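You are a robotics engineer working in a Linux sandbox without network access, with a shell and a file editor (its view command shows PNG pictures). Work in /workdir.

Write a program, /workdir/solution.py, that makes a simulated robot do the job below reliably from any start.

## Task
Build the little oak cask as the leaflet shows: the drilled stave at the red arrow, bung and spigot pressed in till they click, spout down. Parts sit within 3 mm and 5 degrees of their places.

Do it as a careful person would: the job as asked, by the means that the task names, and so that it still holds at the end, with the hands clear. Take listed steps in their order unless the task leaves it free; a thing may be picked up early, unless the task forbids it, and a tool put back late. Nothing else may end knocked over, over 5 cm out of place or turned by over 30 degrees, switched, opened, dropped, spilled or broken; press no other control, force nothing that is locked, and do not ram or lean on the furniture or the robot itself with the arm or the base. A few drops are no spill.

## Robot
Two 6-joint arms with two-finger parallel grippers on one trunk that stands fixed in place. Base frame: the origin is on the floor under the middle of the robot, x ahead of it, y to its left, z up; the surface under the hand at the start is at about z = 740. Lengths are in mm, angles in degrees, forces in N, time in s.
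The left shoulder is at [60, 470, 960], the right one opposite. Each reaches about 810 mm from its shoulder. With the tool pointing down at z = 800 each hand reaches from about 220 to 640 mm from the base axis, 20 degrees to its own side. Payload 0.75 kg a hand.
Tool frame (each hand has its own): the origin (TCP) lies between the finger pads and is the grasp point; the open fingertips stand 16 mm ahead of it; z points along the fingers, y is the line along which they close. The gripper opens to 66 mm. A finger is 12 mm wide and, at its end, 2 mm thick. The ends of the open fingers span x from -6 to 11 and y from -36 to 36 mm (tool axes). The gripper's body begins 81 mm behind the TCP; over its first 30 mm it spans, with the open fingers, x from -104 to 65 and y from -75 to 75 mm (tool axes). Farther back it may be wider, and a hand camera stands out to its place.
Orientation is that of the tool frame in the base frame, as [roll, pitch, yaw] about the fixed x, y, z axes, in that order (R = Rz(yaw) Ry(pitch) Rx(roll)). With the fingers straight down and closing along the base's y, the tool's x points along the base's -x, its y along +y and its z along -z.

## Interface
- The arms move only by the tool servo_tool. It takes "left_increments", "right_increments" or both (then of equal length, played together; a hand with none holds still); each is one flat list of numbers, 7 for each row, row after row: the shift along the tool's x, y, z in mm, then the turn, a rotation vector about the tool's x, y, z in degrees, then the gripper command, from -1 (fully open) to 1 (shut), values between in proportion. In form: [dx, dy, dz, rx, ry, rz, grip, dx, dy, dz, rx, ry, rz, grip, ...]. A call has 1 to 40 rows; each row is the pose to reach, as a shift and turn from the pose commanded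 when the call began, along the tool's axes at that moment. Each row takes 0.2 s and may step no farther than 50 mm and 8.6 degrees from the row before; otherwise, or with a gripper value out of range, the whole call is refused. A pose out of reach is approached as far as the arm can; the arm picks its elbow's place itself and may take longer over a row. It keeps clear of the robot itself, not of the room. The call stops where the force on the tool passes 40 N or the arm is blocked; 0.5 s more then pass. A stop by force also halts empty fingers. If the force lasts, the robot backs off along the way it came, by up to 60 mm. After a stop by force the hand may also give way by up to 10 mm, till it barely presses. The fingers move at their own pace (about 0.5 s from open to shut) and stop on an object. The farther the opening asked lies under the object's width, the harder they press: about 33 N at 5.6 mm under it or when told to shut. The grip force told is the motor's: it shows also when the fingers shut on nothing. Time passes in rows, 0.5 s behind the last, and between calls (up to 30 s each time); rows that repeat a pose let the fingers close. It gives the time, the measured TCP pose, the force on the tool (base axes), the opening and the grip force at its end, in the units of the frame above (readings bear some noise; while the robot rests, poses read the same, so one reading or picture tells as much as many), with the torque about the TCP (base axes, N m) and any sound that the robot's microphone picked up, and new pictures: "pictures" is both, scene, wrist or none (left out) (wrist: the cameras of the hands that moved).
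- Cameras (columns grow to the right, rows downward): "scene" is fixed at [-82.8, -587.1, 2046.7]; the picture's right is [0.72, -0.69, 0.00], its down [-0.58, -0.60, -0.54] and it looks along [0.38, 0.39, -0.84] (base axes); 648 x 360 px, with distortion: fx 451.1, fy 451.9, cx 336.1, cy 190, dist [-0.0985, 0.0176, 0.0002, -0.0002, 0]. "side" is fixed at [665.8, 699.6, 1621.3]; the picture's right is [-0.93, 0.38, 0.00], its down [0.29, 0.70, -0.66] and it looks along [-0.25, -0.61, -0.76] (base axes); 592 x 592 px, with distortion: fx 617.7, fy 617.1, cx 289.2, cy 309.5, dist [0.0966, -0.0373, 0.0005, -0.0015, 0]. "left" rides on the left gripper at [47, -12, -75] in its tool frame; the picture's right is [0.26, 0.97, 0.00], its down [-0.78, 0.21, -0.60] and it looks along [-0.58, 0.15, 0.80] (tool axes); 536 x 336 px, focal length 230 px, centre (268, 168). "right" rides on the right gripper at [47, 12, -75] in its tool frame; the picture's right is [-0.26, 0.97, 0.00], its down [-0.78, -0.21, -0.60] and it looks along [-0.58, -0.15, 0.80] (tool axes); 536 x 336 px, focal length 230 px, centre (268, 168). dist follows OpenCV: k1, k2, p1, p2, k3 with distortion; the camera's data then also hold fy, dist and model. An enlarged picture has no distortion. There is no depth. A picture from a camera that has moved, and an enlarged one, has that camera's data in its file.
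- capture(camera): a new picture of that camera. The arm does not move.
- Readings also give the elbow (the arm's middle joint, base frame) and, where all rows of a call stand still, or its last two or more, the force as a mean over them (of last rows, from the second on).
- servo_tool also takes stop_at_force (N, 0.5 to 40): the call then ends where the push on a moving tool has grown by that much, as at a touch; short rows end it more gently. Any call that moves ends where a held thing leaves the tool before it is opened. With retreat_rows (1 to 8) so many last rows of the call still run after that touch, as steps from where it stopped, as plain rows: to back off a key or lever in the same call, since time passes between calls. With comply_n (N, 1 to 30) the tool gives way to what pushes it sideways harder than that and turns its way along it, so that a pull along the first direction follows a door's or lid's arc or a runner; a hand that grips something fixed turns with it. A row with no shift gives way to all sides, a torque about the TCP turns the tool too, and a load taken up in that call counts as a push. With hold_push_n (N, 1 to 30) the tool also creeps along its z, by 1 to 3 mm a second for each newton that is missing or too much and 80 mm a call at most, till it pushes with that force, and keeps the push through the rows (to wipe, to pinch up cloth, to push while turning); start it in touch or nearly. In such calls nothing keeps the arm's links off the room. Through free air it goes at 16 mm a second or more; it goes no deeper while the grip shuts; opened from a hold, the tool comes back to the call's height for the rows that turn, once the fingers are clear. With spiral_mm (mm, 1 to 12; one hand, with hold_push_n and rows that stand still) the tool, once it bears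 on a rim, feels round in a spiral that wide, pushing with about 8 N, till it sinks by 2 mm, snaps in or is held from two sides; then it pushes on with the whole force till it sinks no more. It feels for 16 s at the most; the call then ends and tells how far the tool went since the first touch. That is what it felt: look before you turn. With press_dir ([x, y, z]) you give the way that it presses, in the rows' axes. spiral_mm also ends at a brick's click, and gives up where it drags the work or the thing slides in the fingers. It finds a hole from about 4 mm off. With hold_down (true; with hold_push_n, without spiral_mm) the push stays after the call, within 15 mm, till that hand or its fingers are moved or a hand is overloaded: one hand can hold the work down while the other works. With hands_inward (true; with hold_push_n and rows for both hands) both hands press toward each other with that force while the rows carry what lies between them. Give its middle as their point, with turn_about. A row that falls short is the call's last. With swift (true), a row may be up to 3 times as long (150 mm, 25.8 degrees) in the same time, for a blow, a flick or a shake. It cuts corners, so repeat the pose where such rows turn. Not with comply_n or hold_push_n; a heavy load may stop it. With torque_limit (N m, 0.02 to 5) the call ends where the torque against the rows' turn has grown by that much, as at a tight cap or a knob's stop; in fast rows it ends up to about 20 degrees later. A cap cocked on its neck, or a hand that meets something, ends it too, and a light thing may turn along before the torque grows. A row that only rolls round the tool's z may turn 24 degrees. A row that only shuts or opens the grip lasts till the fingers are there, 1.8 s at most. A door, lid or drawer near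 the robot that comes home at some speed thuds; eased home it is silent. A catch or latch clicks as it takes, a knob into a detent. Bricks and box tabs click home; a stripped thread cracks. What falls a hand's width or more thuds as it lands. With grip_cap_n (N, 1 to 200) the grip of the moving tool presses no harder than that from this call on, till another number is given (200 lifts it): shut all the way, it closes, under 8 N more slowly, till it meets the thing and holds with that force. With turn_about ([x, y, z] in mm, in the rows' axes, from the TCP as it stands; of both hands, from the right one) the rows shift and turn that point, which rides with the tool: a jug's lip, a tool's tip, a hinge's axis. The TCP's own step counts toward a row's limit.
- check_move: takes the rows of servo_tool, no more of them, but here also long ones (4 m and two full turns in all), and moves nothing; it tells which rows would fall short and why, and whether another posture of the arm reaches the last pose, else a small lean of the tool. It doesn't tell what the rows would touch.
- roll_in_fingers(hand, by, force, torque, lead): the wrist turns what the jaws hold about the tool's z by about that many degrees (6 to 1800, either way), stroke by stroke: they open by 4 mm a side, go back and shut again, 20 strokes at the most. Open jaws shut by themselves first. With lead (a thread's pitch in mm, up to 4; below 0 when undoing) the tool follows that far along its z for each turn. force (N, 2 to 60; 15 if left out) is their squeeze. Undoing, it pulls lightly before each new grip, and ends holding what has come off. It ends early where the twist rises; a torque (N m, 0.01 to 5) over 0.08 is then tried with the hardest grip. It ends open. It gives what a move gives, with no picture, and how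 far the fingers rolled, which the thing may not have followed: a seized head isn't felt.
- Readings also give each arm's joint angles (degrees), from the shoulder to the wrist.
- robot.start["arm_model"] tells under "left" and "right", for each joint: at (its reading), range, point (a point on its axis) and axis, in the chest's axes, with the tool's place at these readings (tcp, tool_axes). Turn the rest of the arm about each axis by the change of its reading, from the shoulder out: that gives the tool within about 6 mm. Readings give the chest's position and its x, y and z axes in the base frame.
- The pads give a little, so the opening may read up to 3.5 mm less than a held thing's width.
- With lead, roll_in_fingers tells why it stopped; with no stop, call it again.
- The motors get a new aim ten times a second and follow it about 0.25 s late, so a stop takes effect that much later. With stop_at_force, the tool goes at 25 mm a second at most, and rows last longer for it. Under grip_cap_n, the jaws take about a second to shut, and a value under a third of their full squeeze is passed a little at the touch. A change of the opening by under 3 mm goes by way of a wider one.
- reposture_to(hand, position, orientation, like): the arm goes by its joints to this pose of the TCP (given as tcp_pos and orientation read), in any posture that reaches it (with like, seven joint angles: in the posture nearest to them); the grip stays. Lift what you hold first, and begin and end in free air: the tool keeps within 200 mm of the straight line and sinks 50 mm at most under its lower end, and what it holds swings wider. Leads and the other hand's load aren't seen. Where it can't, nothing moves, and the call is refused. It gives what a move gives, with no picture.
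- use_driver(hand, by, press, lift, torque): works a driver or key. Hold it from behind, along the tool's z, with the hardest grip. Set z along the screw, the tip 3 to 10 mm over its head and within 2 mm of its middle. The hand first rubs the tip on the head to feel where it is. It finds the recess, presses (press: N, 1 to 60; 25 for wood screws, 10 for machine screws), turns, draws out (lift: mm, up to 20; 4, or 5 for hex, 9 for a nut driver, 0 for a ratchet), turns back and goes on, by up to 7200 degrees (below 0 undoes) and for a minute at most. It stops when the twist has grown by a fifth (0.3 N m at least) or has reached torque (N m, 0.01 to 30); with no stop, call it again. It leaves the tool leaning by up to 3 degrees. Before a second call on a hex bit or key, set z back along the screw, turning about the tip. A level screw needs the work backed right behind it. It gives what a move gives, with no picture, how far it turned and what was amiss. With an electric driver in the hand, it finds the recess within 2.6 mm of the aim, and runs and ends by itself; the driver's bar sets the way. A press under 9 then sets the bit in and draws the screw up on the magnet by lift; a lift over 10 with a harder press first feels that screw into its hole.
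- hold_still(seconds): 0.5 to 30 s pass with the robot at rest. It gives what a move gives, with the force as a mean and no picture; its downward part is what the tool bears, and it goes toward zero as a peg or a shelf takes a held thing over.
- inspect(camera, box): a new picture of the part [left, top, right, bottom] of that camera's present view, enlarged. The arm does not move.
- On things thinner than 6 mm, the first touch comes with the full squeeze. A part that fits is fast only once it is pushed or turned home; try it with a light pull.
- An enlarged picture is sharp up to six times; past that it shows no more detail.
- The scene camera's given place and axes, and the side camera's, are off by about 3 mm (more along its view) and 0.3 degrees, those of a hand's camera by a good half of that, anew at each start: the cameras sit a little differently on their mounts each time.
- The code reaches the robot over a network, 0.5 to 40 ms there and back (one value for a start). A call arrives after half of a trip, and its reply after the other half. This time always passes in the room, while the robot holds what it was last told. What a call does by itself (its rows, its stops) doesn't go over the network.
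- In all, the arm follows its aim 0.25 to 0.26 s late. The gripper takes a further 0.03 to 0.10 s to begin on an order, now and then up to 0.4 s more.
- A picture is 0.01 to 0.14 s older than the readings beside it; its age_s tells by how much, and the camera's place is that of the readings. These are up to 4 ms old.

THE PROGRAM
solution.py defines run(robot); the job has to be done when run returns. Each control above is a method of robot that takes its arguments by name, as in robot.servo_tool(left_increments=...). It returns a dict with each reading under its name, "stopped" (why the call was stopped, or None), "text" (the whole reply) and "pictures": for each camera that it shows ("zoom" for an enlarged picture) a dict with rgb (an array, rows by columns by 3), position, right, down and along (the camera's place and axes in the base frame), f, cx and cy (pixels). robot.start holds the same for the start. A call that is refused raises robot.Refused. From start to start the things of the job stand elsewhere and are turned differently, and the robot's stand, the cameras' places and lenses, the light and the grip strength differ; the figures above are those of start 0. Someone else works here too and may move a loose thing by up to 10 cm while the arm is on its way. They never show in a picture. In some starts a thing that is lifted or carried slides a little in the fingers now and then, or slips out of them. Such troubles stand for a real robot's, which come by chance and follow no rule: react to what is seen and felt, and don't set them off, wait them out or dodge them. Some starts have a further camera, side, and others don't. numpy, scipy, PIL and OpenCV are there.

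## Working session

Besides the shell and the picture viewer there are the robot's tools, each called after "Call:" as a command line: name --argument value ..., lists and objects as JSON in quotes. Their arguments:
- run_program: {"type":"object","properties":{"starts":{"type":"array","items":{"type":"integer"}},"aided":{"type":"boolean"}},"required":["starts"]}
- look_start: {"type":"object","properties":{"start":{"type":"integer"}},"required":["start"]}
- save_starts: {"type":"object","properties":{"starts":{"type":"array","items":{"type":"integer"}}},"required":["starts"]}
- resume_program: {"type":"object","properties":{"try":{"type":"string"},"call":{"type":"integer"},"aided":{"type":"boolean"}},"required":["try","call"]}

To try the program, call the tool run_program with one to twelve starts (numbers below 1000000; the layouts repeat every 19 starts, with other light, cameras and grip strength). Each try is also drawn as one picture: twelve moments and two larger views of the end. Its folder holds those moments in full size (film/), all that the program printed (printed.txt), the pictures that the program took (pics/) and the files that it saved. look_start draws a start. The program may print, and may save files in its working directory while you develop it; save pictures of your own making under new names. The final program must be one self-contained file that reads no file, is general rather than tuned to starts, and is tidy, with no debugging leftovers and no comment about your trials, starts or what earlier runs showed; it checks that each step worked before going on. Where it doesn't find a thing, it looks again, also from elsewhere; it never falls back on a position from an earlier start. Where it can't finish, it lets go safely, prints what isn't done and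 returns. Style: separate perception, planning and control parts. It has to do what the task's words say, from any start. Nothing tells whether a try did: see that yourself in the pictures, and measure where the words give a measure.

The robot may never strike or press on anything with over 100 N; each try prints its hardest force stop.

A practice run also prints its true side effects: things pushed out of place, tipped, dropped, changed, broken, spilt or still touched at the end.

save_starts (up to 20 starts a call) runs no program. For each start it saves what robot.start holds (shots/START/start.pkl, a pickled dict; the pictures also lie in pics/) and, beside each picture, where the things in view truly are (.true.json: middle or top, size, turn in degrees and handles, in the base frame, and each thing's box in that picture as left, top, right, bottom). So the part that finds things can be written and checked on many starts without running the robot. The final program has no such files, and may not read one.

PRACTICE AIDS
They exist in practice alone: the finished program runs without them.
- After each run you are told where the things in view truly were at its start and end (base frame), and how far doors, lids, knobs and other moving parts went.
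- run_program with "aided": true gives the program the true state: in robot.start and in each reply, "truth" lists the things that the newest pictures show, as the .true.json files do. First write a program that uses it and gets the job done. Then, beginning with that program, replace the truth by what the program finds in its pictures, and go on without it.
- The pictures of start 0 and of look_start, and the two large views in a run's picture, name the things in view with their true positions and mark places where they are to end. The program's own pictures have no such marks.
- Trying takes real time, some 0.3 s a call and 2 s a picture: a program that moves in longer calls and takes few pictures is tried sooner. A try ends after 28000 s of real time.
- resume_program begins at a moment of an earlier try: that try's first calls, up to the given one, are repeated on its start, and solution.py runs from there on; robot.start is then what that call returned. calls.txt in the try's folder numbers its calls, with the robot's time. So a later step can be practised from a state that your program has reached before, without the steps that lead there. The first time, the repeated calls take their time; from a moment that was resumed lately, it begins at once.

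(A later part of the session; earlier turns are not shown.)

```bash
cd /workdir && cat src/f_find.py
```

```text
# ======================================================================================
# Perception: finding parts whose place is not known, from several views.
# ======================================================================================

WORK_SPACE = np.array([[TABLE_EDGE - 4, -560, TABLE_LEVEL + 3], [330, 640, 220]])
STRAIGHT_EDGE = Shape(marks=[(np.array([-40 * Z, 40 * Z]), np.array([X, -X]))],
                      blocks=[box(-1, 1, -1, 1, -40, 40)], spacing=7)
LENGTHWISE = (np.abs(STAVE.tangents[:, 2]) > 0.9) & ~STAVE.rounded
STAVE_WAIST = np.flatnonzero(LENGTHWISE & (np.abs(STAVE.points[:, 2] - 75) < 55))[::7]
STAVE_EDGES = np.r_[np.flatnonzero(LENGTHWISE)[::6], np.flatnonzero(np.abs(STAVE.tangents[:, 2]) < 0.9)[::3]]
STAVE_FLIPS = pose([-0.5, 0, 75]) @ turn(180 * np.array([0 * X, X, Y, Z])) @ pose([0.5, 0, -75])
LOOK_ALIKES = {STAVE: STAVE_FLIPS, TAP_STAVE: STAVE_FLIPS, SPIGOT: turn(np.outer(np.arange(0, 360, 90), X))}
STAVE_STRAY = np.array([1.3, 1.3, 1, 1.3, 1.3, 6])
HOOP_COLOURS = {"iron hoop": (-1.7, 0.35), "steel hoop": (-0.42, 0.17), "brass hoop": (-0.5, 1.4)}


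def in_work_space(points):
    return ((points > WORK_SPACE[0]) & (points < WORK_SPACE[1])).all(-1)


def floor_heights(spots):
    """The height of the kit's topmost surface at each of these spots."""
    heights = np.full(len(spots), TABLE_LEVEL)
    for solid in KIT.solids:
        top = solid.corners[:, 2].max()
        heights[(solid.distance(np.c_[spots, np.full(len(spots), top - 1)]) < 0) & (heights < top)] = top
    return heights


def slides(reach):
    return pose(np.outer(np.arange(-reach, reach + 1, 2.5), Z))


def landmarks(shape, poses):
    """Numbers that lie close together for like poses."""
    return apply(poses, shape.centre + shape.radius * np.array([0.2 * X, 0.6 * Z, -0.6 * Z])).reshape(-1, 9)


def line_coordinates(middles, directions):
    """Numbers that lie close together for pieces of the same line."""
    squares = directions[:, :, None] * directions[:, None, :]
    return np.c_[middles - 0.85 * directions * dot(middles - middles.mean(0), directions)[:, None],
                 45 * squares.reshape(-1, 9)]


def shade_score(views, body, others):
    """How well the light and the dark patches of a body are borne out."""
    points, normals, shades = np.split(body.shape.patches, [3, 6], 1)
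    points, normals, score = apply(body.pose, points), normals @ body.pose[:3, :3].T, 0.0
    for view in views:
        seen = (dot(unit(view.eye - points), normals) > 0.25) & view.shows(points, others)
        score += view.lightness(view.project(points[seen])) @ shades[seen, 0]
    return score


def hoop_metal(views, body, others):
    """Which hoop has the lightness and the warmth of this one's wall."""
    outward = circle(1, 0, 36)
    points = apply(body.pose, body.shape.centre + outward * (body.shape.corners[:, 0].max() - 1))
    colours = [np.zeros((1, 2))]
    for view in views:
        steep = np.abs(dot(unit(view.eye - points), outward @ body.pose[:3, :3].T))
        u, v = np.round(view.project(points[(steep > 0.35) & view.shows(points, others)])).astype(int).T
        red, green, blue = (view.rgb[v, u] + 8.0).T
        colours.append(np.log(np.c_[green / view.middle_shade, red / blue]))
    colour = np.median(np.vstack(colours), 0)
    return min(HOOP_COLOURS, key=lambda name: norm(colour - HOOP_COLOURS[name]))


def drilled_score(views, at, others):
    """How clearly a stave at this pose shows the tap hole and its ring."""
    return refine(views, Body("", TAP_HOLE_ONLY, at), doubt(0.6, 0.2), others, (3,)).score


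class Search:
    """Views in the kit's frame, with the edges wiped out that the robot and known things explain."""

    def __init__(self, views, known):
        self.views, self.known = views, []
        self.maps = [self._uncovered_ridges(view) for view in views]
        for body in known:
            self.explain(body)

    @staticmethod
    def _uncovered_ridges(view):
        pixels = np.stack(np.meshgrid(*[np.arange(2, size, 4) for size in view.size]), -1)
        covered = hidden_by(view.occluders, view.eye, view.eye + 2000 * view.rays(pixels), 1.5)
        clear = cv2.resize((~covered).astype(np.uint8), tuple(view.size), interpolation=cv2.INTER_NEAREST)
        return np.clip(view.ridge_maps(1.3) * (200 * clear), -127, 127).astype(np.int8)

    def explain(self, body):
        for view, maps in zip(self.views, self.maps):
            outline = Outline(view, body, self.known)
            pixels, normals, _ = outline.linearise(body.pose)
            reach = 0.7 * body.shape.spacing * view.focal / norm(apply(body.pose, outline.points) - view.eye)
            along = normals[:, ::-1] * [-1, 1] * reach[:, None]
            strokes = np.round(np.stack([pixels - along, pixels + along], 1)).astype(np.int32)
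            for k, ridges in enumerate(maps):
                near = strokes[(outline.directions - k + 1) % 8 <= 2]
                cv2.polylines(ridges.view(np.uint8), list(near), False, 0, 4)
        self.known.append(body)

    def blurred(self):
        """The same search, more forgiving of poses that are a little off."""
        other = copy.copy(self)
        other.maps = [np.array([cv2.GaussianBlur(2 * ridges.astype(np.int16), (0, 0), 2.2) for ridges in maps])
                      for maps in self.maps]
        return other

    def sweep(self, shape, poses, chosen):
        """How much unexplained edge the chosen points of a shape meet at each pose."""
        if len(poses) > 1500:
            return np.concatenate([self.sweep(shape, part, chosen)
                                   for part in np.array_split(poses, len(poses) // 1500 + 1)])
        points, tangents, normal1, normal2 = (rows[chosen].astype(np.float32) for rows in (
            shape.points, shape.tangents, shape.normal1, shape.normal2))
        scores = np.zeros(len(poses), np.float32)
        for view, maps in zip(self.views, self.maps):
            local = (inv(view.pose) @ poses).astype(np.float32)
            eyes = inv(local)[:, :3, 3].astype(np.float32)
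            front1, front2 = (eyes @ normal.T > dot(normal, points) for normal in (normal1, normal2))
            facing = (front1 | front2) & ~(shape.rounded[chosen] & front1 & front2)
            x, y, z = (local[:, k, :3] @ points.T + local[:, k, 3:] for k in range(3))
            dx, dy, dz = (local[:, k, :3] @ tangents.T for k in range(3))
            z = np.maximum(z, 10)
            x, y = x / z, y / z
            length, direction = cv2.cartToPolar(y * dz - dy, dx - x * dz)
            u, v = (np.clip(a * view.focal + (middle + 0.5), 0, size - 1).astype(np.int32)
                    for a, middle, size in zip((x, y), view.middle.tolist(), view.size.tolist()))
            layer = (direction * (8 / np.pi) + 0.5).astype(np.int32) % 8
            met = maps.ravel().take((layer * maps.shape[1] + v) * maps.shape[2] + u)
            scores += dot(met * facing, np.minimum(length * view.focal / z, 1))
        return scores / 200

    def best_variant(self, shape, poses, changes, chosen):
        """For each pose, the best one that these changes make of it, and its score."""
        tried = poses[:, None] @ changes
        scores = self.sweep(shape, tried.reshape(-1, 4, 4), chosen).reshape(len(poses), -1)
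        return tried[np.arange(len(poses)), scores.argmax(1)], scores.max(1)

    def climb(self, shape, poses, chosen, stray, samples=40):
        """Move each pose to a better one nearby."""
        random = np.random.default_rng(0)
        for scale in (1, 0.65, 0.4):
            twists = np.vstack([np.zeros(6), scale * stray * random.normal(size=(samples, 6))])
            poses, scores = self.best_variant(shape, poses, shape.nudged(np.eye(4), twists), chosen)
        return poses, scores

    def overlap(self, shape, poses):
        """How deep the shape lies in the known things at each pose."""
        middles = [2 * body.distance(apply(poses, shape.centre)) for body in self.known if body.shape is shape]
        return -np.min([clearance(CORES.get(shape, shape), poses, self.known, 0.0), *middles], 0)

    def fit(self, shape, start):
        fit = refine(self.views, Body("", shape, start), doubt(3, 4), self.known, (4, 3))
        fit.score += shade_score(self.views, Body("", shape, fit.pose), self.known)
        fit.score -= 8 * max(self.overlap(shape, fit.pose[None])[0] - 3, 0) ** 2
        fit.score *= in_work_space(apply(fit.pose, shape.centre))
        return fit

    def _segments(self, view, maps):
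        """The rays through the ends of a view's unexplained straight edges."""
        grey = cv2.convertScaleAbs(np.log(view.rgb[..., 1:].mean(-1) + 25), alpha=105, beta=-338)
        found = cv2.createLineSegmentDetector().detect(grey)[0]
        ends = np.zeros((0, 2, 2)) if found is None else found.reshape(-1, 2, 2)
        along = ends[:, 1] - ends[:, 0]
        directions = np.round(np.arctan2(along[:, 0], -along[:, 1]) / np.pi * 8).astype(int) % 8
        spots = ends[:, None, 0] + along[:, None] * np.linspace(0.1, 0.9, 9)[:, None]
        u, v = np.clip(spots + 0.5, 0, view.size - 1).astype(int).T
        worth = maps[directions, v, u].mean(0) * (norm(along) - 10)
        return view.rays(ends[[k for k in np.argsort(-worth)[:110] if worth[k] > 0 and norm(along[k]) > 10]])

    def lines(self, most):
        """Straight edges in space, no longer than a stave, as poses with z along them."""
        segments = [(view.eye, self._segments(view, maps)) for view, maps in zip(self.views, self.maps)]
        middles, directions = [0 * Z], [Z]
        for (eye_a, rays_a), (eye_b, rays_b) in itertools.combinations(segments, 2):
            plane_a, plane_b = (unit(np.cross(rays[:, 0], rays[:, 1])) for rays in (rays_a, rays_b))
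            a, b = np.nonzero(np.abs(plane_a @ plane_b.T) < 0.98)
            depth_a = (plane_b[b] @ (eye_b - eye_a))[:, None] / dot(rays_a[a], plane_b[b, None])
            depth_b = (plane_a[a] @ (eye_a - eye_b))[:, None] / dot(rays_b[b], plane_a[a, None])
            ends = np.concatenate([eye_a + rays_a[a] * depth_a[..., None],
                                   eye_b + rays_b[b] * depth_b[..., None]], 1)
            along = unit(ends[:, 1] - ends[:, 0])
            places = dot(ends - ends[:, :1], along[:, None])
            shared = np.minimum(places[:, 2:].max(1), places[:, 1]) - np.maximum(places[:, 2:].min(1), 0)
            good = ((shared > 18) & (np.ptp(places, axis=1) < 175) & (depth_a > 0).all(1)
                    & (depth_b > 0).all(1) & in_work_space(ends.mean(1)))
            middles.append((ends[:, 0] + along * (places.min(1) + places.max(1))[:, None] / 2)[good])
            directions.append(along[good])
        middles, directions = np.vstack(middles), np.vstack(directions)
        poses = frame(middles, directions, [0.48, 0.6, 0.64])
        scores = self.sweep(STRAIGHT_EDGE, poses, slice(None))
        return poses[distinct(line_coordinates(middles, directions), scores, 5, most)]

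    def stave_candidates(self, most):
        """Staves laid along the straight edges, and staves that stand in the racks."""
        lines = self.lines(25 * most + 150)
        rolls = turn(np.outer(np.arange(0, 360, 12), Z))
        rolled = [self.best_variant(STAVE, lines, np.vstack([rolls @ pose([-x, y, -75]),
                                                            rolls @ pose([-x, -y, -75])]), STAVE_WAIST)
                  for x, y in ((STAVE_INSIDE, 14.2), (3.5, 17.6))]
        poses, scores = map(np.concatenate, zip(*rolled))
        poses = poses[distinct(landmarks(STAVE, poses), scores, 10, 14 * most + 60)]
        poses = self.climb(STAVE, poses, STAVE_WAIST, STAVE_STRAY)[0]
        poses = self.best_variant(STAVE, poses, np.vstack([slides(55), slides(55) @ STAVE_FLIPS[1]]), STAVE_EDGES)[0]
        leans = np.array([pose(0.4 * abs(sideways) * Z) @ turn([sideways, lean, 0]) @ turn(way * Z)
                          for way in (0, 180) for lean in range(-9, 10) for sideways in np.arange(-9, 10, 1.5)])
        racked = self.best_variant(STAVE, pose(RACK_SLOTS), leans, STAVE_EDGES)[0]
        return np.vstack([poses[in_work_space(apply(poses, STAVE.centre))], racked])

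    def fit_stave(self, start):
        """Fit a stave either end first and either face up."""
        poses = start @ STAVE_FLIPS
        for _ in range(2):
            poses = self.climb(STAVE, poses, STAVE_EDGES, STAVE_STRAY, 60)[0]
            poses, scores = self.best_variant(STAVE, poses, slides(20), STAVE_EDGES)
        fits = [self.fit(STAVE, at) for at in poses[scores >= scores.max() - 0.25 * abs(scores.max())]]
        return max(fits, key=lambda fit: fit.score)

    def staves(self, wanted, hints=()):
        """Up to so many staves, the clearest first; each that is found helps to find the next."""
        found = []
        for least in (65, 48, 48):
            pool, misses, before = np.array([*self.stave_candidates(wanted - len(found)), *hints]), 0, len(found)
            while len(found) < wanted and misses < 6:
                pool = pool[self.overlap(STAVE, pool) < 7]
                if not len(pool):
                    break
                best = pool[self.sweep(STAVE, pool, STAVE_EDGES).argmax()]
                pool = pool[norm(landmarks(STAVE, pool) - landmarks(STAVE, best)) > 20]
                fit = self.fit_stave(best)
                if fit.score > least:
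                    found.append(fit)
                    self.explain(Body("stave", STAVE, fit.pose))
                else:
                    misses += 1
            if len(found) == wanted or (len(found) == before and least < 50):
                break
        return found

    def resting(self, shape, attitudes, zone, most=6):
        """Likely poses of a part that rests within a zone of the kit, turned in one of these ways."""
        spots = np.stack(np.meshgrid(*[np.arange(low, high, 4.0) for low, high in zone.T]), -1).reshape(-1, 2)
        spots = np.c_[spots, floor_heights(spots)]
        attitudes, sole = attitudes @ pose(-shape.centre), CORES[shape] if shape is SPIGOT else shape
        attitudes = pose(np.outer(-apply(attitudes, sole.corners)[..., 2].min(1), Z)) @ attitudes
        points = np.flatnonzero(~shape.rounded | (shape.radius > 30))
        coarse, few = self.blurred(), points[::len(points) // (120 if shape is SPIGOT else 50) + 1]
        poses, scores = map(np.concatenate, zip(*[
            coarse.best_variant(shape, pose(part), attitudes, few)
            for part in np.array_split(spots, len(spots) * len(attitudes) // 20000 + 1)]))
        poses = poses[distinct(apply(poses, shape.centre), scores, 8, 8 * most)]
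        stray = np.r_[2, 2, 3, np.full(3, np.clip(300 / shape.radius, 4, 12))]
        poses = coarse.climb(shape, poses, few, stray)[0]
        poses, scores = self.climb(shape, poses, np.arange(0, len(shape.points), len(shape.points) // 150 + 1), stray / 2)
        return poses[distinct(apply(poses, shape.centre), scores, shape.radius / 2, most)]
```

```bash
cd /workdir && cat src/e_world.py src/c_kit.py
```

```text
# ======================================================================================
# Perception: one Kalman filter over the arms' errors, the cameras' mounts and all things.
# ======================================================================================

FIXED_CAMERAS = ("scene", "side")


def doubt(mm, degrees):
    """The covariance of a twist, from one size or three for its shift and for its turn."""
    return np.diag(np.r_[np.broadcast_to(mm, 3), np.broadcast_to(degrees, 3)] ** 2.0)


def hinged(spread, lever):
    """The doubt in a pose, told about a point that lies so far from the one that it was told about."""
    carry = np.eye(6)
    carry[:3, 3:] = np.radians(np.cross(np.eye(3), lever)).T
    return carry @ spread @ carry.T


IN_FRONT, IN_FRONT_DOUBT = pose([520, 0, 740 - TABLE_LEVEL]), doubt([50, 70, 4], [0.1, 0.1, 2])


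def camera_pose(picture):
    return frame(picture["position"], picture["along"], picture["down"])


def hand_bodies(hand, tool, opening):
    return [Body(hand, PALM, tool),
            *[Body(hand, FINGERS[side], tool @ pose(side * opening / 2 * Y)) for side in (1, -1)]]


def arm_bodies(hand, tool, elbow, opening):
    """The palm, the two fingers, the forearm and the upper arm."""
    wrist = apply(tool, -HAND_LENGTH * Z)
    sideways = np.cross(Z, wrist - SHOULDER[hand])
    return hand_bodies(hand, tool, opening) + [Body(hand, LIMB, frame(elbow, wrist - elbow, sideways)),
                                               Body(hand, LIMB, frame(SHOULDER[hand], elbow - SHOULDER[hand], sideways))]


class Thing(Body):
    """A body whose pose is estimated: against the kit, or in the hand that holds it."""

    def __init__(self, name, shape, slot):
        super().__init__(name, shape, np.eye(4))
        self.slot, self.anchor, self.holder, self.seated, self.drilled = slot, np.eye(4), None, False, 0.0


class World:
    def __init__(self, start):
        self.state, self.spread = np.zeros(0), np.zeros((0, 0))
        self.things, self.joints, self.opening = [], {}, {}
        self.arm_slots = {hand: self._new_slot(np.diag(ARM_ERROR_SIZE ** 2)) for hand in HANDS}
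        self.mounts = dict(CAMERA_MOUNT)
        self.camera_slots = {hand: self._new_slot(doubt(1.7, 0.2)) for hand in HANDS}
        for name in FIXED_CAMERAS:
            if name in start["pictures"]:
                self.mounts[name] = camera_pose(start["pictures"][name])
                self.camera_slots[name] = self._new_slot(doubt([3, 3, 6], 0.3))
        self.free_slots = []
        self.kit = Thing("kit", KIT, self._new_slot(IN_FRONT_DOUBT))
        self.kit.anchor = IN_FRONT
        self.things.append(self.kit)
        self.read(start)

    def _new_slot(self, spread):
        self.state = np.r_[self.state, np.zeros(len(spread))]
        self.spread = block_diag(self.spread, spread)
        return np.arange(len(self.state) - len(spread), len(self.state))

    def read(self, reply):
        """Take in new readings."""
        for hand in HANDS:
            axes = Rotation.from_euler("xyz", reply[hand + "_orientation"], degrees=True).as_matrix()
            joints = backward(hand, pose(reply[hand + "_tcp_pos"], axes))
            if hand in self.joints:
                self.jog(hand, np.exp(-np.abs(joints - self.joints[hand]) / 1.5))
            self.joints[hand], self.opening[hand] = joints, reply[hand + "_gripper_width"]
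        self._refresh()

    def jog(self, hand, kept=np.full(6, 0.5)):
        """After a move or a touch, only a share is kept of what was known of the joints' play."""
        play = self.arm_slots[hand][PLAY]
        self.state[play] *= kept
        self.spread[play] *= kept[:, None]
        self.spread[:, play] *= kept
        self.spread[play, play] += ARM_ERROR_SIZE[PLAY] ** 2 * (1 - kept ** 2)
        self._refresh()

    def reach(self, hand, joints):
        """Where the tool and the elbow truly are at these readings."""
        return forward(hand, joints, self.state[self.arm_slots[hand]])

    def posture(self, hand, tool):
        """The readings at which the tool truly has this pose."""
        errors = self.state[self.arm_slots[hand]]
        aim = pose(-errors[SHIFT]) @ tool
        for _ in range(2):
            joints = backward(hand, aim) - errors[OFFSET] - errors[PLAY]
            aim = aim @ inv(forward(hand, joints, errors)[0]) @ tool
        return backward(hand, aim) - errors[OFFSET] - errors[PLAY]

    def tool(self, hand, state=None):
        state = self.state if state is None else state
        return forward(hand, self.joints[hand], state[..., self.arm_slots[hand]])[0]

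    def mount(self, name, state=None):
        twist = (self.state if state is None else state)[..., self.camera_slots[name]]
        return self.mounts[name] @ pose(twist[..., :3], rot(twist[..., 3:]))

    def camera(self, name, state=None):
        return self.tool(name, state) @ self.mount(name, state) if name in HANDS else self.mount(name, state)

    def _pose_of(self, thing, state):
        twist = state[..., thing.slot]
        if thing.holder:
            return self.tool(thing.holder, state) @ nudged(pose(PAD), twist) @ pose(-PAD) @ thing.anchor
        placed = thing.shape.nudged(thing.anchor, twist)
        return placed if thing is self.kit else self._pose_of(self.kit, state) @ placed

    def _refresh(self):
        for thing in self.things:
            thing.pose = self._pose_of(thing, self.state)

    def on_kit(self, at):
        """A pose as it reads in the kit's frame."""
        return inv(self.kit.pose) @ at

    def add(self, name, shape, at, spread):
        thing = Thing(name, shape, self.free_slots.pop() if self.free_slots else self._new_slot(spread))
        self.things.append(thing)
        self.put(thing, at, spread)
        return thing

    def forget(self, thing):
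        self.things.remove(thing)
        self.free_slots.append(thing.slot)

    def put(self, thing, at, spread, holder=None):
        """Start afresh on a thing. The doubt of a held one is about the pads, in the tool's axes."""
        thing.holder, thing.anchor = holder, inv(self.tool(holder) if holder else self.kit.pose) @ at
        self.state[thing.slot] = self.spread[thing.slot] = self.spread[:, thing.slot] = 0
        self.loosen(thing, spread)
        self._refresh()

    def count_as_seated(self, thing, seated=True):
        """The edges of the seated staves serve as the kit's own."""
        thing.seated = seated
        self.kit.shape = KIT.joined([Body(stave.name, stave.shape, self.on_kit(stave.pose))
                                     for stave in self.things if stave.seated and "stave" in stave.name])

    def loosen(self, thing, spread):
        self.spread[np.ix_(thing.slot, thing.slot)] += spread

    def named(self, name):
        return [thing for thing in self.things if thing.name == name]

    def held_by(self, hand):
        return [thing for thing in self.things if thing.holder == hand]

    def arm(self, hand):
        return arm_bodies(hand, *self.reach(hand, self.joints[hand]), self.opening[hand])

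    def in_the_way(self, name):
        """The parts of the robot that can hide things from this camera."""
        return [body for hand in HANDS for body in self.arm(hand)
                if hand != name or body.shape in FINGERS.values()]

    def view(self, name, picture):
        return View(picture, self.camera(name), self.in_the_way(name))

    def measure(self, name, view, thing, sure=(4.0, 0.3, 1.5), **search):
        """Find a thing in the view just taken by this camera, and learn from it if it is clear."""
        others = [other for other in self.things if other is not thing]
        noise, ray = doubt(0.15, 0.08), thing.centre - view.eye
        noise[:3, :3] += np.outer(ray, ray) * (0 if thing is self.kit else 0.003) ** 2
        return self._measure(name, view, thing, lambda state: self._pose_of(thing, state),
                             others, sure, noise, search)

    def measure_fingers(self, hand, view):
        """Learn where the camera sits on the hand from the open fingers in its view."""
        view = copy.copy(view)
        view.occluders = []
        return self._measure(hand, view, Body(hand, OPEN_FINGERS, self.tool(hand)),
                             lambda state: self.tool(hand, state), [], (8.0, 0.35, 2.0), doubt(0.5, 0.5), {})

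    def _measure(self, name, view, body, pose_of, others, sure, noise, search):
        camera, start = self.camera(name), pose_of(self.state)

        def seeming_twist(state):
            return body.shape.twist(start, camera @ inv(self.camera(name, state)) @ pose_of(state))

        slopes = seeming_twist(self.state + 0.01 * np.eye(len(self.state))).T / 0.01
        expected = slopes @ self.spread @ slopes.T + noise
        view.pose = camera
        fit = locate([view], body, expected, others, **search)
        if np.any(np.array([fit.score, fit.share + min(fit.score, 16) / 400, fit.lead]) < sure):
            return None
        gain = self.spread @ slopes.T @ np.linalg.inv(expected)
        seen, change = body.shape.twist(start, fit.pose), np.zeros(len(self.state))
        for _ in range(3):
            change = gain @ (seen - seeming_twist(self.state + change) + slopes @ change)
        self.state += change
        self.spread -= gain @ (expected - fit.spread) @ gain.T
        self.spread = (self.spread + self.spread.T) / 2
        self._refresh()
        view.pose, view.occluders = self.camera(name), self.in_the_way(name)
        return fit

    def doubt_between(self, thing, point, other):
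        """How far a point that rides on a thing may be off against the other, in its least known direction."""
        def place(state):
            return apply(inv(self._pose_of(other, state)) @ self._pose_of(thing, state), point)

        slopes = (place(self.state + 0.01 * np.eye(len(self.state))) - place(self.state)).T / 0.01
        return np.sqrt(np.linalg.eigvalsh(slopes @ self.spread @ slopes.T)[-1])


# ======================================================================================
# The shapes of the kit and of the robot.
# ======================================================================================

# The kit's own frame has its origin in the middle of the base, just under the slots' chamfers.
BASE_TOP, MAT_LEVEL, TABLE_LEVEL, TABLE_EDGE = 0.7, -39.3, -49.3, -239.7
SLOT_RADIUS, TAP_SLOT = 52.6, 180
STAVE_HEIGHT, TENON_LENGTH, STAVE_INSIDE = 150, 14, -7.1
STAVE_STEPS = ((62.8, 0, 17), (60.2, 17, 73), (57.6, 73, 123.3), (55, 123.3, 150))
TAP_HOLE = np.array([7.6, 0, 54.6])
RACK_SLOTS = np.array([[x, 244.5 + 54 * k, -21.8] for x in (-69.9, 35.2) for k in range(-2, 3)])
STICK_HOLDER, SPIGOT_REST = np.array([-160, 243, -36.0]), np.array([-134.4, 0, -10.1])


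def kit_shapes():
    """The kit as the cameras see it; the base, racks and holders alone; the mat and the table alone."""
    slot = rectangle(3.75, 9.25, 0) + SLOT_RADIUS * X
    marks = [(apply(turn(36 * k * Z), slot), Z) for k in range(10)]
    marks += [(circle(9.4, 0, 16), Z), (np.array([[-62, 0, 0], [-72, 9.5, 0], [-72, -9.5, 0]]), Z),
              (rectangle(154.2, 409.7, MAT_LEVEL) - 45.5 * X, Z), (circle(8.8, -17.8, 16) + [-160, 187.1, 0], Z)]
    solids = [lathe([(71.9, 0), (71.9, -19.8)], 20, 9), box(-79.6, 79.6, -79.6, 79.6, MAT_LEVEL, -19.8),
              box(-180, -140, 165.2, 265, MAT_LEVEL, -17.8), box(-159.3, -135.5, -11.8, 11.8, MAT_LEVEL, -17.8)]
    solids += [box(x - 17.9, x + 17.9, 109.4, 378.9, MAT_LEVEL, -21.8) for x in set(RACK_SLOTS[:, 0])]
    marks += [(rectangle(4, 9.7, 0) + slot, Z) for slot in RACK_SLOTS]
    marks += [(np.array([[TABLE_EDGE, y, TABLE_LEVEL] for y in (-440, 440)]), np.array([Z, -Z]))]
    blocks = [box(-199.7, 108.7, -409.7, 409.7, TABLE_LEVEL, MAT_LEVEL),
              box(TABLE_EDGE, 600, -900, 900, TABLE_LEVEL - 40, TABLE_LEVEL)]
    return Shape(solids, marks, blocks, 4), Shape(blocks=solids), Shape(blocks=blocks)


def leaflet_shape():
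    """An A3 sheet that leans back on its stand; the origin is the middle of its lower edge."""
    sheet = apply(turn(30 * Y), box(0, 2, -210, 210, 0, 297))
    stand = np.vstack([apply(turn(30 * Y), box(4, 5, -190, 190, 10, 200)), box(10, 190, -200, 200, 0, 1)])
    return Shape([sheet], blocks=[stand], spacing=10)


def tap_hole_marks():
    return [(apply(pose([x, 0, TAP_HOLE[2]], rot(90 * Y)), circle(radius, 0, 14)), np.sign(x) * X)
            for x, radius in ((STAVE_INSIDE, 5.5), (TAP_HOLE[0], 5.1), (TAP_HOLE[0], 9.5))]


def stave_shape(marks=()):
    """x points out of the cask and z up; the origin is in the shoulder, over the tenon."""
    solids = [box(-3.5, 3.5, -9, 9, -TENON_LENGTH, 0)]
    for radius, low, high in STAVE_STEPS:
        section = np.vstack([radius * heading(np.linspace(-17.4, 17.4, 7)) - SLOT_RADIUS * X,
                             [[STAVE_INSIDE, -14.2, 0], [STAVE_INSIDE, 14.2, 0]]])
        solids.append(np.vstack([section + low * Z, section + high * Z]))
    middle = np.array([[0, y, z] for y in (-7, 7) for z in (10, 35, 80, 110, 140)])
    return Shape(solids, marks, bulk=[np.vstack(solids[1:]), solids[0]],
                 patches=[(middle + STAVE_INSIDE * X, -X, -0.5), (middle + 5 * X, X, 0.3)])


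def stick_shape():
    """The origin is in the foot; the top end has no grooves."""
    return Shape([lathe([(8.6, 0), (8.6, 120)], 20)], spacing=2.5,
                 patches=[(circle(8.6, z, 6), circle(1, 0, 6), -0.4) for z in range(25, 120, 20)])


def hoop_shape(radius, height, wall=2.1):
    """The origin is in the middle of the lower rim."""
    pieces = [np.array([r * heading(15.0 * (k + j)) + z * Z for r in (radius - wall + 0.5, radius - 0.1)
                        for j in (0, 1) for z in (0, height)]) for k in range(24)]
    outward = circle(1, 0, 60, 3)
    rims = [(circle(radius, height, 60), Z), (circle(radius - wall, height, 60), Z),
            (circle(radius, 0, 60), outward), (circle(radius - wall, 0, 60), -outward)]
    return Shape(marks=rims, blocks=pieces, spacing=7, bulk=[np.vstack(pieces[k:k + 2]) for k in range(0, 24, 2)])


def lid_shape():
    """The origin is in the underside of the rim."""
    return Shape([lathe([(43, -8), (43, 0)], 32), lathe([(55.2, 0), (55.2, 7.3)], 40),
                  lathe([(20, 7.3), (20, 23)])], [(circle(8.9, 23, 16), Z)], patches=[(circle(42, 7.3, 12), Z, 0.4)])


def bung_shape():
    """The origin is in the underside of the head."""
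    return Shape([lathe([(6.9, -15), (8.5, -12.2), (8.5, 0)], 20),
                  lathe([(13.9, 0), (13.9, 11.7), (12.2, 14.1)])], spacing=2,
                 patches=[(circle(6, 14.1, 4), Z, -0.3), (circle(13.9, 6, 8), circle(1, 0, 8), -0.3),
                          (circle(8.5, -9, 8), circle(1, 0, 8), 0.3)])


def spigot_shape():
    """The plug points along x from the origin; the spout points down."""
    body, handle = (-39.3, 0, -7.6, 7.6, -7.6, 7.6), (-32.2, -6.8, -2.8, 2.8, 13.3, 21.9)
    round_parts = [apply(turn(90 * Y), lathe([(4.8, 0), (4.8, 9.8), (3.6, 13.2)], 16)),
                   lathe([(4.9, -7.4), (3.85, -24)], 16) - 30.7 * X, lathe([(3.3, 7), (3.3, 14)], 16) - 19.6 * X]
    return Shape([rounded_box(1.3, *body), rounded_box(1, *handle), *round_parts], spacing=2,
                 bulk=[box(*body), box(*handle), *round_parts[:2]])


def finger_solid(side, *sections):
    """A piece of a finger in the tool's frame, from cross-sections (z, least x, most x, least y, most y)."""
    return np.array([(x, side * y, z) for z, x0, x1, y0, y1 in sections for x in (x0, x1) for y in (y0, y1)])


def finger_shape(side):
    tip, knuckle = (15.5, -1, 8.8, 0, 1.8), (-42, -22.5, 26, 3.5, 26)
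    return Shape(blocks=[finger_solid(side, tip, (0, -6.8, 13.4, 0, 8.3), knuckle),
                         finger_solid(side, knuckle, (-56, -28, 30, 4.5, 30), (-81, -18, 22, 4, 40))])


def open_fingers_shape():
    """The edges by which a hand's camera finds its own place on the hand."""
    def both(*sections):
        return [finger_solid(side, *sections) + side * FULL_OPENING / 2 * Y for side in (1, -1)]

    knuckle, window = (-40, -11, 22.3, 0, 17), np.array([[4.5, 0, -5.1], [14.1, 0, -40], [-2.2, 0, -40]])
    return Shape(both((15.5, -1, 8.8, 0, 1.8), knuckle),
                 [(window + side * FULL_OPENING / 2 * Y, -side * Y) for side in (1, -1)],
                 both(knuckle, (-52, -14, 31, 0, 23), (-81, -14, 31, 0, 36)), 1.5)


FULL_OPENING = 66.0
PAD, FINGERTIPS = np.array([2.5, 0, 6]), box(-1, 8.8, -1.8, 1.8, 15.5, 15.5)
KIT, FIXTURES, FLOOR = kit_shapes()
MAT = Shape(blocks=[FLOOR.solids[0].corners])
WALLS = Shape(blocks=[box(-900, 600, -760, -715, -100, 1000), box(545, 600, -760, 900, -100, 1000)])
LEAFLET, OPEN_FINGERS = leaflet_shape(), open_fingers_shape()
STAVE, TAP_STAVE, STICK = stave_shape(), stave_shape(tap_hole_marks()), stick_shape()
TAP_HOLE_ONLY = Shape(marks=tap_hole_marks(), blocks=[box(-6, 6, -9, 9, 45, 64)])
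HOOPS = {"iron hoop": hoop_shape(62.8, 20), "steel hoop": hoop_shape(60.3, 16), "brass hoop": hoop_shape(57.8, 16)}
LID, BUNG, SPIGOT = lid_shape(), bung_shape(), spigot_shape()
# What is left of a part without the end that goes into a hole.
CORES = {STAVE: Shape(blocks=[STAVE.bulk[0].corners]), STICK: Shape(blocks=[lathe([(8.6, 21), (8.6, 120)])]),
         BUNG: Shape(blocks=[BUNG.solids[1].corners]), SPIGOT: Shape(blocks=[SPIGOT.bulk[0].corners])}
FINGERS = {side: finger_shape(side) for side in (1, -1)}
RAIL = np.vstack([box(-19, 22, -76, 76, -110, -77), box(-36, 30, -15, 15, -110, -77)])
BRACKET = np.array([[x, y, z] for y in (-24, 24) for x, z in ((-30, -110), (-104, -91), (-117, -120), (-108, -145), (-30, -145))])
PALM = Shape(blocks=[RAIL, box(-30, 32, -40, 40, -150, -110), BRACKET,
                     box(30, 63, -24, 24, -95, -65), box(-30, 30, -32, 32, -225, -150)])
LIMB = Shape(blocks=[box(-32, 32, -32, 32, -20, 320)])
STAND = Body("stand", Shape(blocks=[box(-300, 170, -600, 600, 770, 835), box(0, 120, 410, 530, 835, 1000),
                                    box(0, 120, -530, -410, 835, 1000)]), np.eye(4))
```

```bash
cd /workdir && cat src/g2_grips.py | head -330
```

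```text
# ======================================================================================
# Planning: how each part can be gripped, and the chain of grips from where it lies to its seat.
# ======================================================================================

TIP = 16.0
STAND_OFF = 60.0
JOINT_MARGIN = 3.0
HAND_OVER_COST = 2.0
HOOP_BITE = 9.5
SLACKS = (0, 1.5, 3)


@dataclass
class Grip:
    """The tool's pose in a part's frame, the width between the pads, and how unwelcome it is."""
    pose: np.ndarray
    width: float
    cost: float = 0.0
    hand: str = None
    family: int = -1
    opening: float = FULL_OPENING
    way_out: np.ndarray = None


def grips_about(contact, closing, width, depths=(10,), cost=0.0):
    """Grips from all sides that close along one line; depth is how far the fingertips pass it."""
    square = frame(contact, Z if abs(closing @ Z) < 0.9 else X, closing)
    return [Grip(square @ turn(side * Y) @ turn(flip * Z) @ pose([-PAD[0], 0, depth - TIP]), width,
                 cost + 0.12 * (max(depths) - depth))
            for side in range(0, 360, 15) for flip in (0, 180) for depth in depths]


def stave_radius(height):
    radii, _, tops = np.array(STAVE_STEPS).T
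    return radii[np.searchsorted(tops, height)]


def stave_grips():
    """Grips across a stave's thickness and across its width; near its top, also with a pad flat on a bevel."""
    grips = []
    for height in (30, 58, 86, 110, 135, 142):
        radius = stave_radius(height)
        outside, corner = radius - SLOT_RADIUS, radius * heading(17.4) - SLOT_RADIUS * X
        grips += grips_about([(outside + STAVE_INSIDE) / 2, 0, height], X, outside - STAVE_INSIDE,
                             cost=0.3 * (height > 140))
        grips += grips_about([corner[0], 0, height], Y, 2 * corner[1], (7,), 0.2 + 0.4 * (height > 140))
        for side in (1, -1) * (height > 130):
            grips += grips_about([-3.6, 1.1 * side, height], heading(90 - 17.4 * side), 31.3, (9,), 1 + 0.4 * (height > 140))
    return grips


def slanted_stave_grips(edgewise, count=50000):
    """The poses, widths, spans and costs of grips that are shallow or askew, across the width or the thickness.

    Across the width, the pads have to reach over the stave's outer corners, or they squeeze it out.
    """
    random = np.random.default_rng(3)
    height, inset, side = random.uniform([4, -1, 0], [146, 1, 360], (count, 3)).T
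    limits = np.array([[42], [30], [4]] if edgewise else [[25], [55], [6]])
    skew, roll, aside = limits * random.uniform(-1, 1, (3, count)) * random.random((3, count)) ** 0.7
    corner, edge = (stave_radius(height)[:, None] * heading(17.4) - SLOT_RADIUS * X).T[:2]
    if edgewise:
        axis, middle, half = 0, np.c_[corner - 2 + 6 * inset, aside], edge
        spans = 2 * half / np.cos(np.radians(skew)) + 0.3 * np.abs(skew)
        costs = (skew / 16) ** 2 + (roll / 20) ** 2
    else:
        half = (corner + 2.5 - STAVE_INSIDE) / 2
        axis, middle = 1, np.c_[STAVE_INSIDE + half + aside, 15 * inset]
        spans = 2 * half + 0.3 * (np.abs(skew) + np.abs(roll))
        costs = (skew / 16) ** 2 + (roll / 28) ** 2
    poses = pose(np.c_[middle, height], spin(2, 90 * axis) @ spin(0, skew) @ spin(2, roll) @ spin(1, side)
                 @ spin(2, 180 * random.integers(2, size=count))) @ pose([-4, 0, 5 - TIP])
    pads = np.array([apply(poses @ pose(np.outer(way * half, Y)), box(-1, 8.8, 0, 0, -5, 15.5))[..., axis]
                     for way in (1, -1)])
    if edgewise:
        lacking = 4 - np.minimum(pads.max(2) - corner, corner - pads.min(2)).min(0)
    else:
        lacking = 8 - (np.minimum(pads.max(2), 14.2) - np.maximum(pads.min(2), -14.2)).min(0) / 2
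    costs += (0.4 + 0.3 * np.maximum(lacking, 0) + 0.4 * np.maximum(lacking - 3, 0) + np.abs(aside) / 8
              + 0.05 * np.maximum(np.abs(height - 75) - 58, 0))
    return [column[lacking < (7 if edgewise else 5)] for column in (poses, 2 * half, spans, costs)]


class Kind:
    """What is common to parts of one sort: their shape, their grips and how they come to rest."""

    def __init__(self, shape, grips, rests=(), spin_step=360):
        self.shape, self._grips = shape, grips
        self.spins = turn(np.outer(np.arange(0, 360, spin_step), Z))
        self.rests = np.array([turn(way * Z) @ turn(rest) for rest in rests
                               for way in range(0, 360, 360 if spin_step < 360 and not np.any(rest % 180) else 20)])

    @cached_property
    def grips(self):
        """Those grips in which only the pads touch the part, numbered by family."""
        tools = np.array([grip.pose for grip in self._grips])
        widths = np.array([grip.width for grip in self._grips])
        part = [Body("", Shape(blocks=[solid.corners for solid in self.shape.solids]), np.eye(4))]
        fits = hand_clearance(tools, widths + 5, part) > 0.5
        return [replace(grip, family=k) for k, grip in enumerate(itertools.compress(self._grips, fits))]

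    def all_grips(self):
        return [replace(grip, pose=spin @ grip.pose) for spin in self.spins for grip in self.grips]

    @cached_property
    def first_grips(self):
        """The poses, widths, spans, costs and families of all grips by which the part may be taken up."""
        table = [np.array(column) for column in zip(*[(grip.pose, grip.width, grip.width, grip.cost, grip.family)
                                                      for grip in self.all_grips()])]
        if self.shape in (STAVE, TAP_STAVE):
            for slanted in map(slanted_stave_grips, (True, False)):
                table = map(np.concatenate, zip(table, (*slanted, np.full(len(slanted[0]), -1))))
        return list(table)


def hoop_kind(shape):
    """A hoop's wall is pinched from above; the fingers may lean along it, and reach a little way under the rim."""
    radius, _, height = shape.corners.max(0)
    grips = [grip for grip in grips_about([radius - 1, 0, height], X, 2.1) if grip.pose[2, 2] < -0.4]
    for grip in grips:
        _, along, up = apply(grip.pose, FINGERS[1].solids[0].skin).T
        along = along[up < up.min() + HOOP_BITE]
        bulge = np.ptp(along) ** 2 / (8 * radius)
        grip.pose = pose([-bulge / 2, -(along.min() + along.max()) / 2, height - HOOP_BITE - up.min()]) @ grip.pose
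        grip.width, grip.cost = grip.width + bulge, 0.3 * bulge
    return Kind(shape, grips, [0 * X], 15)


KINDS = {
    "stick": Kind(STICK, [grip for height in (60, 85, 108) for grip in grips_about(height * Z, Y, 17.2, (7,))
                          if height > 100 or abs(grip.pose[2, 2]) < 0.8], [90 * X], 30),
    "tap stave": Kind(TAP_STAVE, stave_grips()),
    "stave": Kind(STAVE, stave_grips()),
    **{name: hoop_kind(shape) for name, shape in HOOPS.items()},
    "lid": Kind(LID, grips_about(17.5 * Z, Y, 40, (8, 5)), [0 * X, 180 * X], 30),
    "bung": Kind(BUNG, grips_about(8 * Z, Y, 27.8, (8, 5)), [0 * X, 68 * X, 180 * X], 30),
    "spigot": Kind(SPIGOT, grips_about([-21, 0, 2], Y, 15.2, (6, 3)) + grips_about([-15, 0, 7.1], Z, 29.5, (5, 2), 1),
                   [0 * X, 90 * X, -90 * X]),
}


@dataclass(eq=False)
class Seat:
    """Where a part belongs: its pose on the kit, or on the part of another seat, and how it gets there.

    It enters along way, with tip first, for a length of engage; before that it comes from aside.
    It may be let go short of the seat by any of shorts, and may get caught at any of perches.
    A part with play has to be centred by sight. thing is the part that has been let go here.
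    """
    name: str
    kit: Thing
    goal: np.ndarray
    way: np.ndarray
    tip: np.ndarray
    engage: float
    shorts: tuple = (0,)
    perches: tuple = (0, 5)
    aside: np.ndarray = field(default_factory=lambda: 0 * X)
    on: object = None
    has_play: bool = False
    needs_click: bool = False
    has_clicked: bool = False
    thing: Thing = None

    @property
    def host(self):
        return self.on.thing if self.on else self.kit

    @property
    def is_filled(self):
        return self.thing is not None and self.thing.seated

    @property
    def inward(self):
        """The way in, in the base frame."""
        return self.at(0)[:3, :3] @ self.way

    def at(self, height, aside=0.0):
        return self.host.pose @ self.goal @ pose(aside * self.aside - height * self.way)

    def miss(self, at):
        """How far the tip of a part at this pose is from its place: short of it, and off its line; and its slant."""
        relative = inv(self.at(0)) @ at
        offset = apply(relative, self.tip) - self.tip
        is_round = len(KINDS[self.name].spins) > 1
        return (-offset @ self.way, norm(np.cross(offset, self.way)),
                angle(relative[:3, 2], Z) if is_round else norm(rotvec(relative)))

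    def is_home(self, at, leeway=0.0):
        limits = (2.2 + leeway, 4, 2.4 + leeway) if self.name in HOOPS else (1.6 + leeway, 2.8, 3.5)
        return np.all(np.array(self.miss(at)) < limits)


@dataclass
class Placing:
    """A way to seat a held part: how it is spun, where it is let go and how the hand leaves."""
    cost: float
    spin: np.ndarray
    short: float
    opening: float
    way_out: np.ndarray


def strain(joints, slack=0.0):
    """A cost for postures near the joints' ends; infinite for those that can't be."""
    room = room_to_move(joints)
    costs = 0.06 * np.maximum(14 - room, 0) + 0.25 * np.maximum(7 - room, 0)
    return np.where(room > JOINT_MARGIN - 1.5 * slack, costs, np.inf)


def cheapest_first(costs, size, most):
    """The indices of the finite costs, in batches."""
    order = np.argsort(costs)[:min(np.isfinite(costs).sum(), most)]
    return [order[k:k + size] for k in range(0, len(order), size)]


class GripPlanner:
    def __init__(self, planner):
        self.planner, self.world = planner, planner.world
        random = np.random.default_rng(2)
        self.meetings = pose(random.uniform([310, -170, 880], [520, 170, 1080], (2000, 3)),
                             Rotation.random(2000, random).as_matrix())

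    def strain_at(self, hand, *tool_poses, slack=0.0):
        """The worst strain over several stacks of tool poses; later stacks are tried where needed."""
        worst = np.where(room_to_move(backward(hand, tool_poses[0])) > -6 - slack, 0, np.inf)
        for tools in tool_poses:
            live = np.flatnonzero(np.isfinite(worst))
            if len(live):
                worst[live] = np.maximum(worst[live], strain(self.world.posture(hand, tools[live]), slack))
        return worst

    def _open_hand(self, hand, tools, widths, thing, obstacles, margins, slack=0.0):
        """For a hand that comes to or leaves these poses: the cost, its opening and its way out."""
        best = np.full(len(tools), np.inf), np.zeros(len(tools)), np.zeros((len(tools), 3))
        floor, firm = obstacles[:1], obstacles[1:]
        back, when_shut = -tools[:, :3, 2], hand_clearance(tools, widths, firm[:1])
        for margin in margins:
            openings = np.minimum(widths + margin, FULL_OPENING)
            inside = hand_clearance(tools, openings, floor) + 3
            inside = np.minimum(np.where(inside < 2, 0, inside), when_shut)
            for bodies, leeway in ((firm, 0), ([thing], 2)):
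                live = np.flatnonzero(inside > 0.8)
                inside[live] = np.minimum(inside[live], hand_clearance(tools[live], openings[live], bodies) + leeway)
            for ways in (back, unit(back + 2 * Z)):
                cost, room = np.full(len(tools), 0.08 * (margins[0] - margin) + 0.1 * (ways is not back)), inside.copy()
                for distance in (8, 20, 38, STAND_OFF):
                    live = np.flatnonzero((room > 0.8) & (cost + 0.3 * np.maximum(4 - room, 0) < best[0]))
                    moved = pose(distance * ways[live]) @ tools[live]
                    room[live] = np.min([room[live], hand_clearance(moved, openings[live], firm) - distance / 20,
                                         hand_clearance(moved, openings[live], [thing]) + 2], 0)
                cost[live] += self.strain_at(hand, moved, slack=slack)
                cost += np.where(room > 0.8, 0.3 * np.maximum(4 - room, 0), np.inf)
                better = cost < best[0]
                for kept, new in zip(best, (cost, openings, ways)):
                    kept[better] = new[better]
        live = np.flatnonzero(np.isfinite(best[0]))
        if len(live):
            forearms = self.planner.forearms(hand, self.world.posture(hand, tools[live]))
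            best[0][live[clearance(LIMB, forearms, obstacles) < 12]] = np.inf
        return best

    def is_pinned(self, thing):
        """Whether another part lies on this one."""
        others = [other for other in self.world.things if other.name in KINDS and other is not thing]
        room = clearance(thing.shape, pose(np.outer([0, 8, 16, 28, 45], Z)) @ thing.pose, others)
        return room[1:].min() < min(room[0], 0) - 2.5

    def is_borne(self, thing):
        """Whether what touches a part lies all round its middle, so that it can rest as it seems to."""
        skin = apply(thing.pose, np.vstack([solid.skin for solid in thing.shape.bulk]))
        touching = skin[np.min([body.distance(skin) for body in self.planner.room([thing])], 0) < 4]
        return ((touching - thing.centre) @ circle(1, 0, 8).T > -10).any(0).all()

    def stands_in_a_hole(self, thing):
        return clearance(thing.shape, thing.pose[None], self.planner.room()[1:2])[0] < -4 and thing.pose[2, 2] > 0.98

    def ways_to_take(self, thing, lasts, shunned=(), most=2400):
        """Grips for a part where it lies, above all those that are among the lasts as well."""
        poses, widths, spans, costs, families = KINDS[thing.name].first_grips
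        tools, ways = thing.pose @ poses, []
        obstacles = self.planner.room([thing]) + [STAND]
        if self.stands_in_a_hole(thing):
            costs = np.where(families < 0, np.inf, costs)
        for place in shunned:
            costs = costs + 1.5 * (norm(apply(tools, -30 * Z) - apply(place, -30 * Z)) < 20)
        for hand in HANDS:
            own, live = np.full(len(tools), np.inf), np.flatnonzero(tools[:, 2, 2] < 0.3)
            own[live] = costs[live] + self.strain_at(hand, tools[live], pose(30 * Z) @ tools[live])
            onward = np.where(np.isin(families, [grip.family for grip in lasts if grip.hand == hand]), 0, HAND_OVER_COST)
            found = []
            for batch in cheapest_first(own + onward, 150, most):
                found += [Grip(poses[k], widths[k], own[k] + cost, hand, families[k], opening, way_out)
                          for k, cost, opening, way_out in zip(batch, *self._open_hand(
                              hand, tools[batch], spans[batch], thing, obstacles, (18, 12, 7))) if np.isfinite(cost)]
                if len(found) > 30:
                    break
            ways += found
        return ways

    def placings(self, hand, thing, grips, seat, slack=0.0, most=120):
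        """For each grip, the best way in which this hand can seat the part with it, or None.

        slack is how much of the usual margins may be given up.
        """
        spins = KINDS[thing.name].spins
        held = (spins[:, None] @ np.array([grip.pose for grip in grips])).reshape(-1, 4, 4)
        widths, costs = np.tile([(grip.width, grip.cost) for grip in grips], (len(spins), 1)).T
        obstacles = [body.grown(-slack) for body in self.planner.room([thing])] + [STAND]
        coming = [seat.at(seat.engage + 3) @ held, seat.at(seat.engage + 3, 1) @ held,
                  seat.at(seat.engage + 20, 1) @ held]
        costs = (costs + norm(held[:, :3, 3] - seat.tip) / 250
                 + self.strain_at(hand, *coming, seat.at(seat.shorts[-1]) @ held, slack=slack))
        by_grip = costs.reshape(len(spins), -1)
        by_grip[by_grip > np.sort(by_grip, 0)[:5][-1]] = np.inf
        for tools in coming:
            live = np.flatnonzero(np.isfinite(costs))
            room = hand_clearance(tools[live], widths[live], obstacles)
            costs[live] += np.where(room < 3, np.inf, 0.08 * np.maximum(6 - room, 0))
        best = [None] * len(grips)
        for rank, short in enumerate(seat.shorts):
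            live = [k for k in np.argsort(costs) if np.isfinite(costs[k]) and not best[k % len(grips)]][:most]
            found = self._open_hand(hand, seat.at(short) @ held[live], widths[live],
                                    Body("", thing.shape, seat.at(short)), obstacles, (12, 7), slack) if live else ()
            for k, cost, opening, way_out in zip(live, *found):
                cost, j = cost + costs[k] + 0.5 * rank, k % len(grips)
                if cost < (best[j].cost if best[j] else np.inf):
                    best[j] = Placing(cost, spins[k // len(grips)], short, opening, way_out)
```

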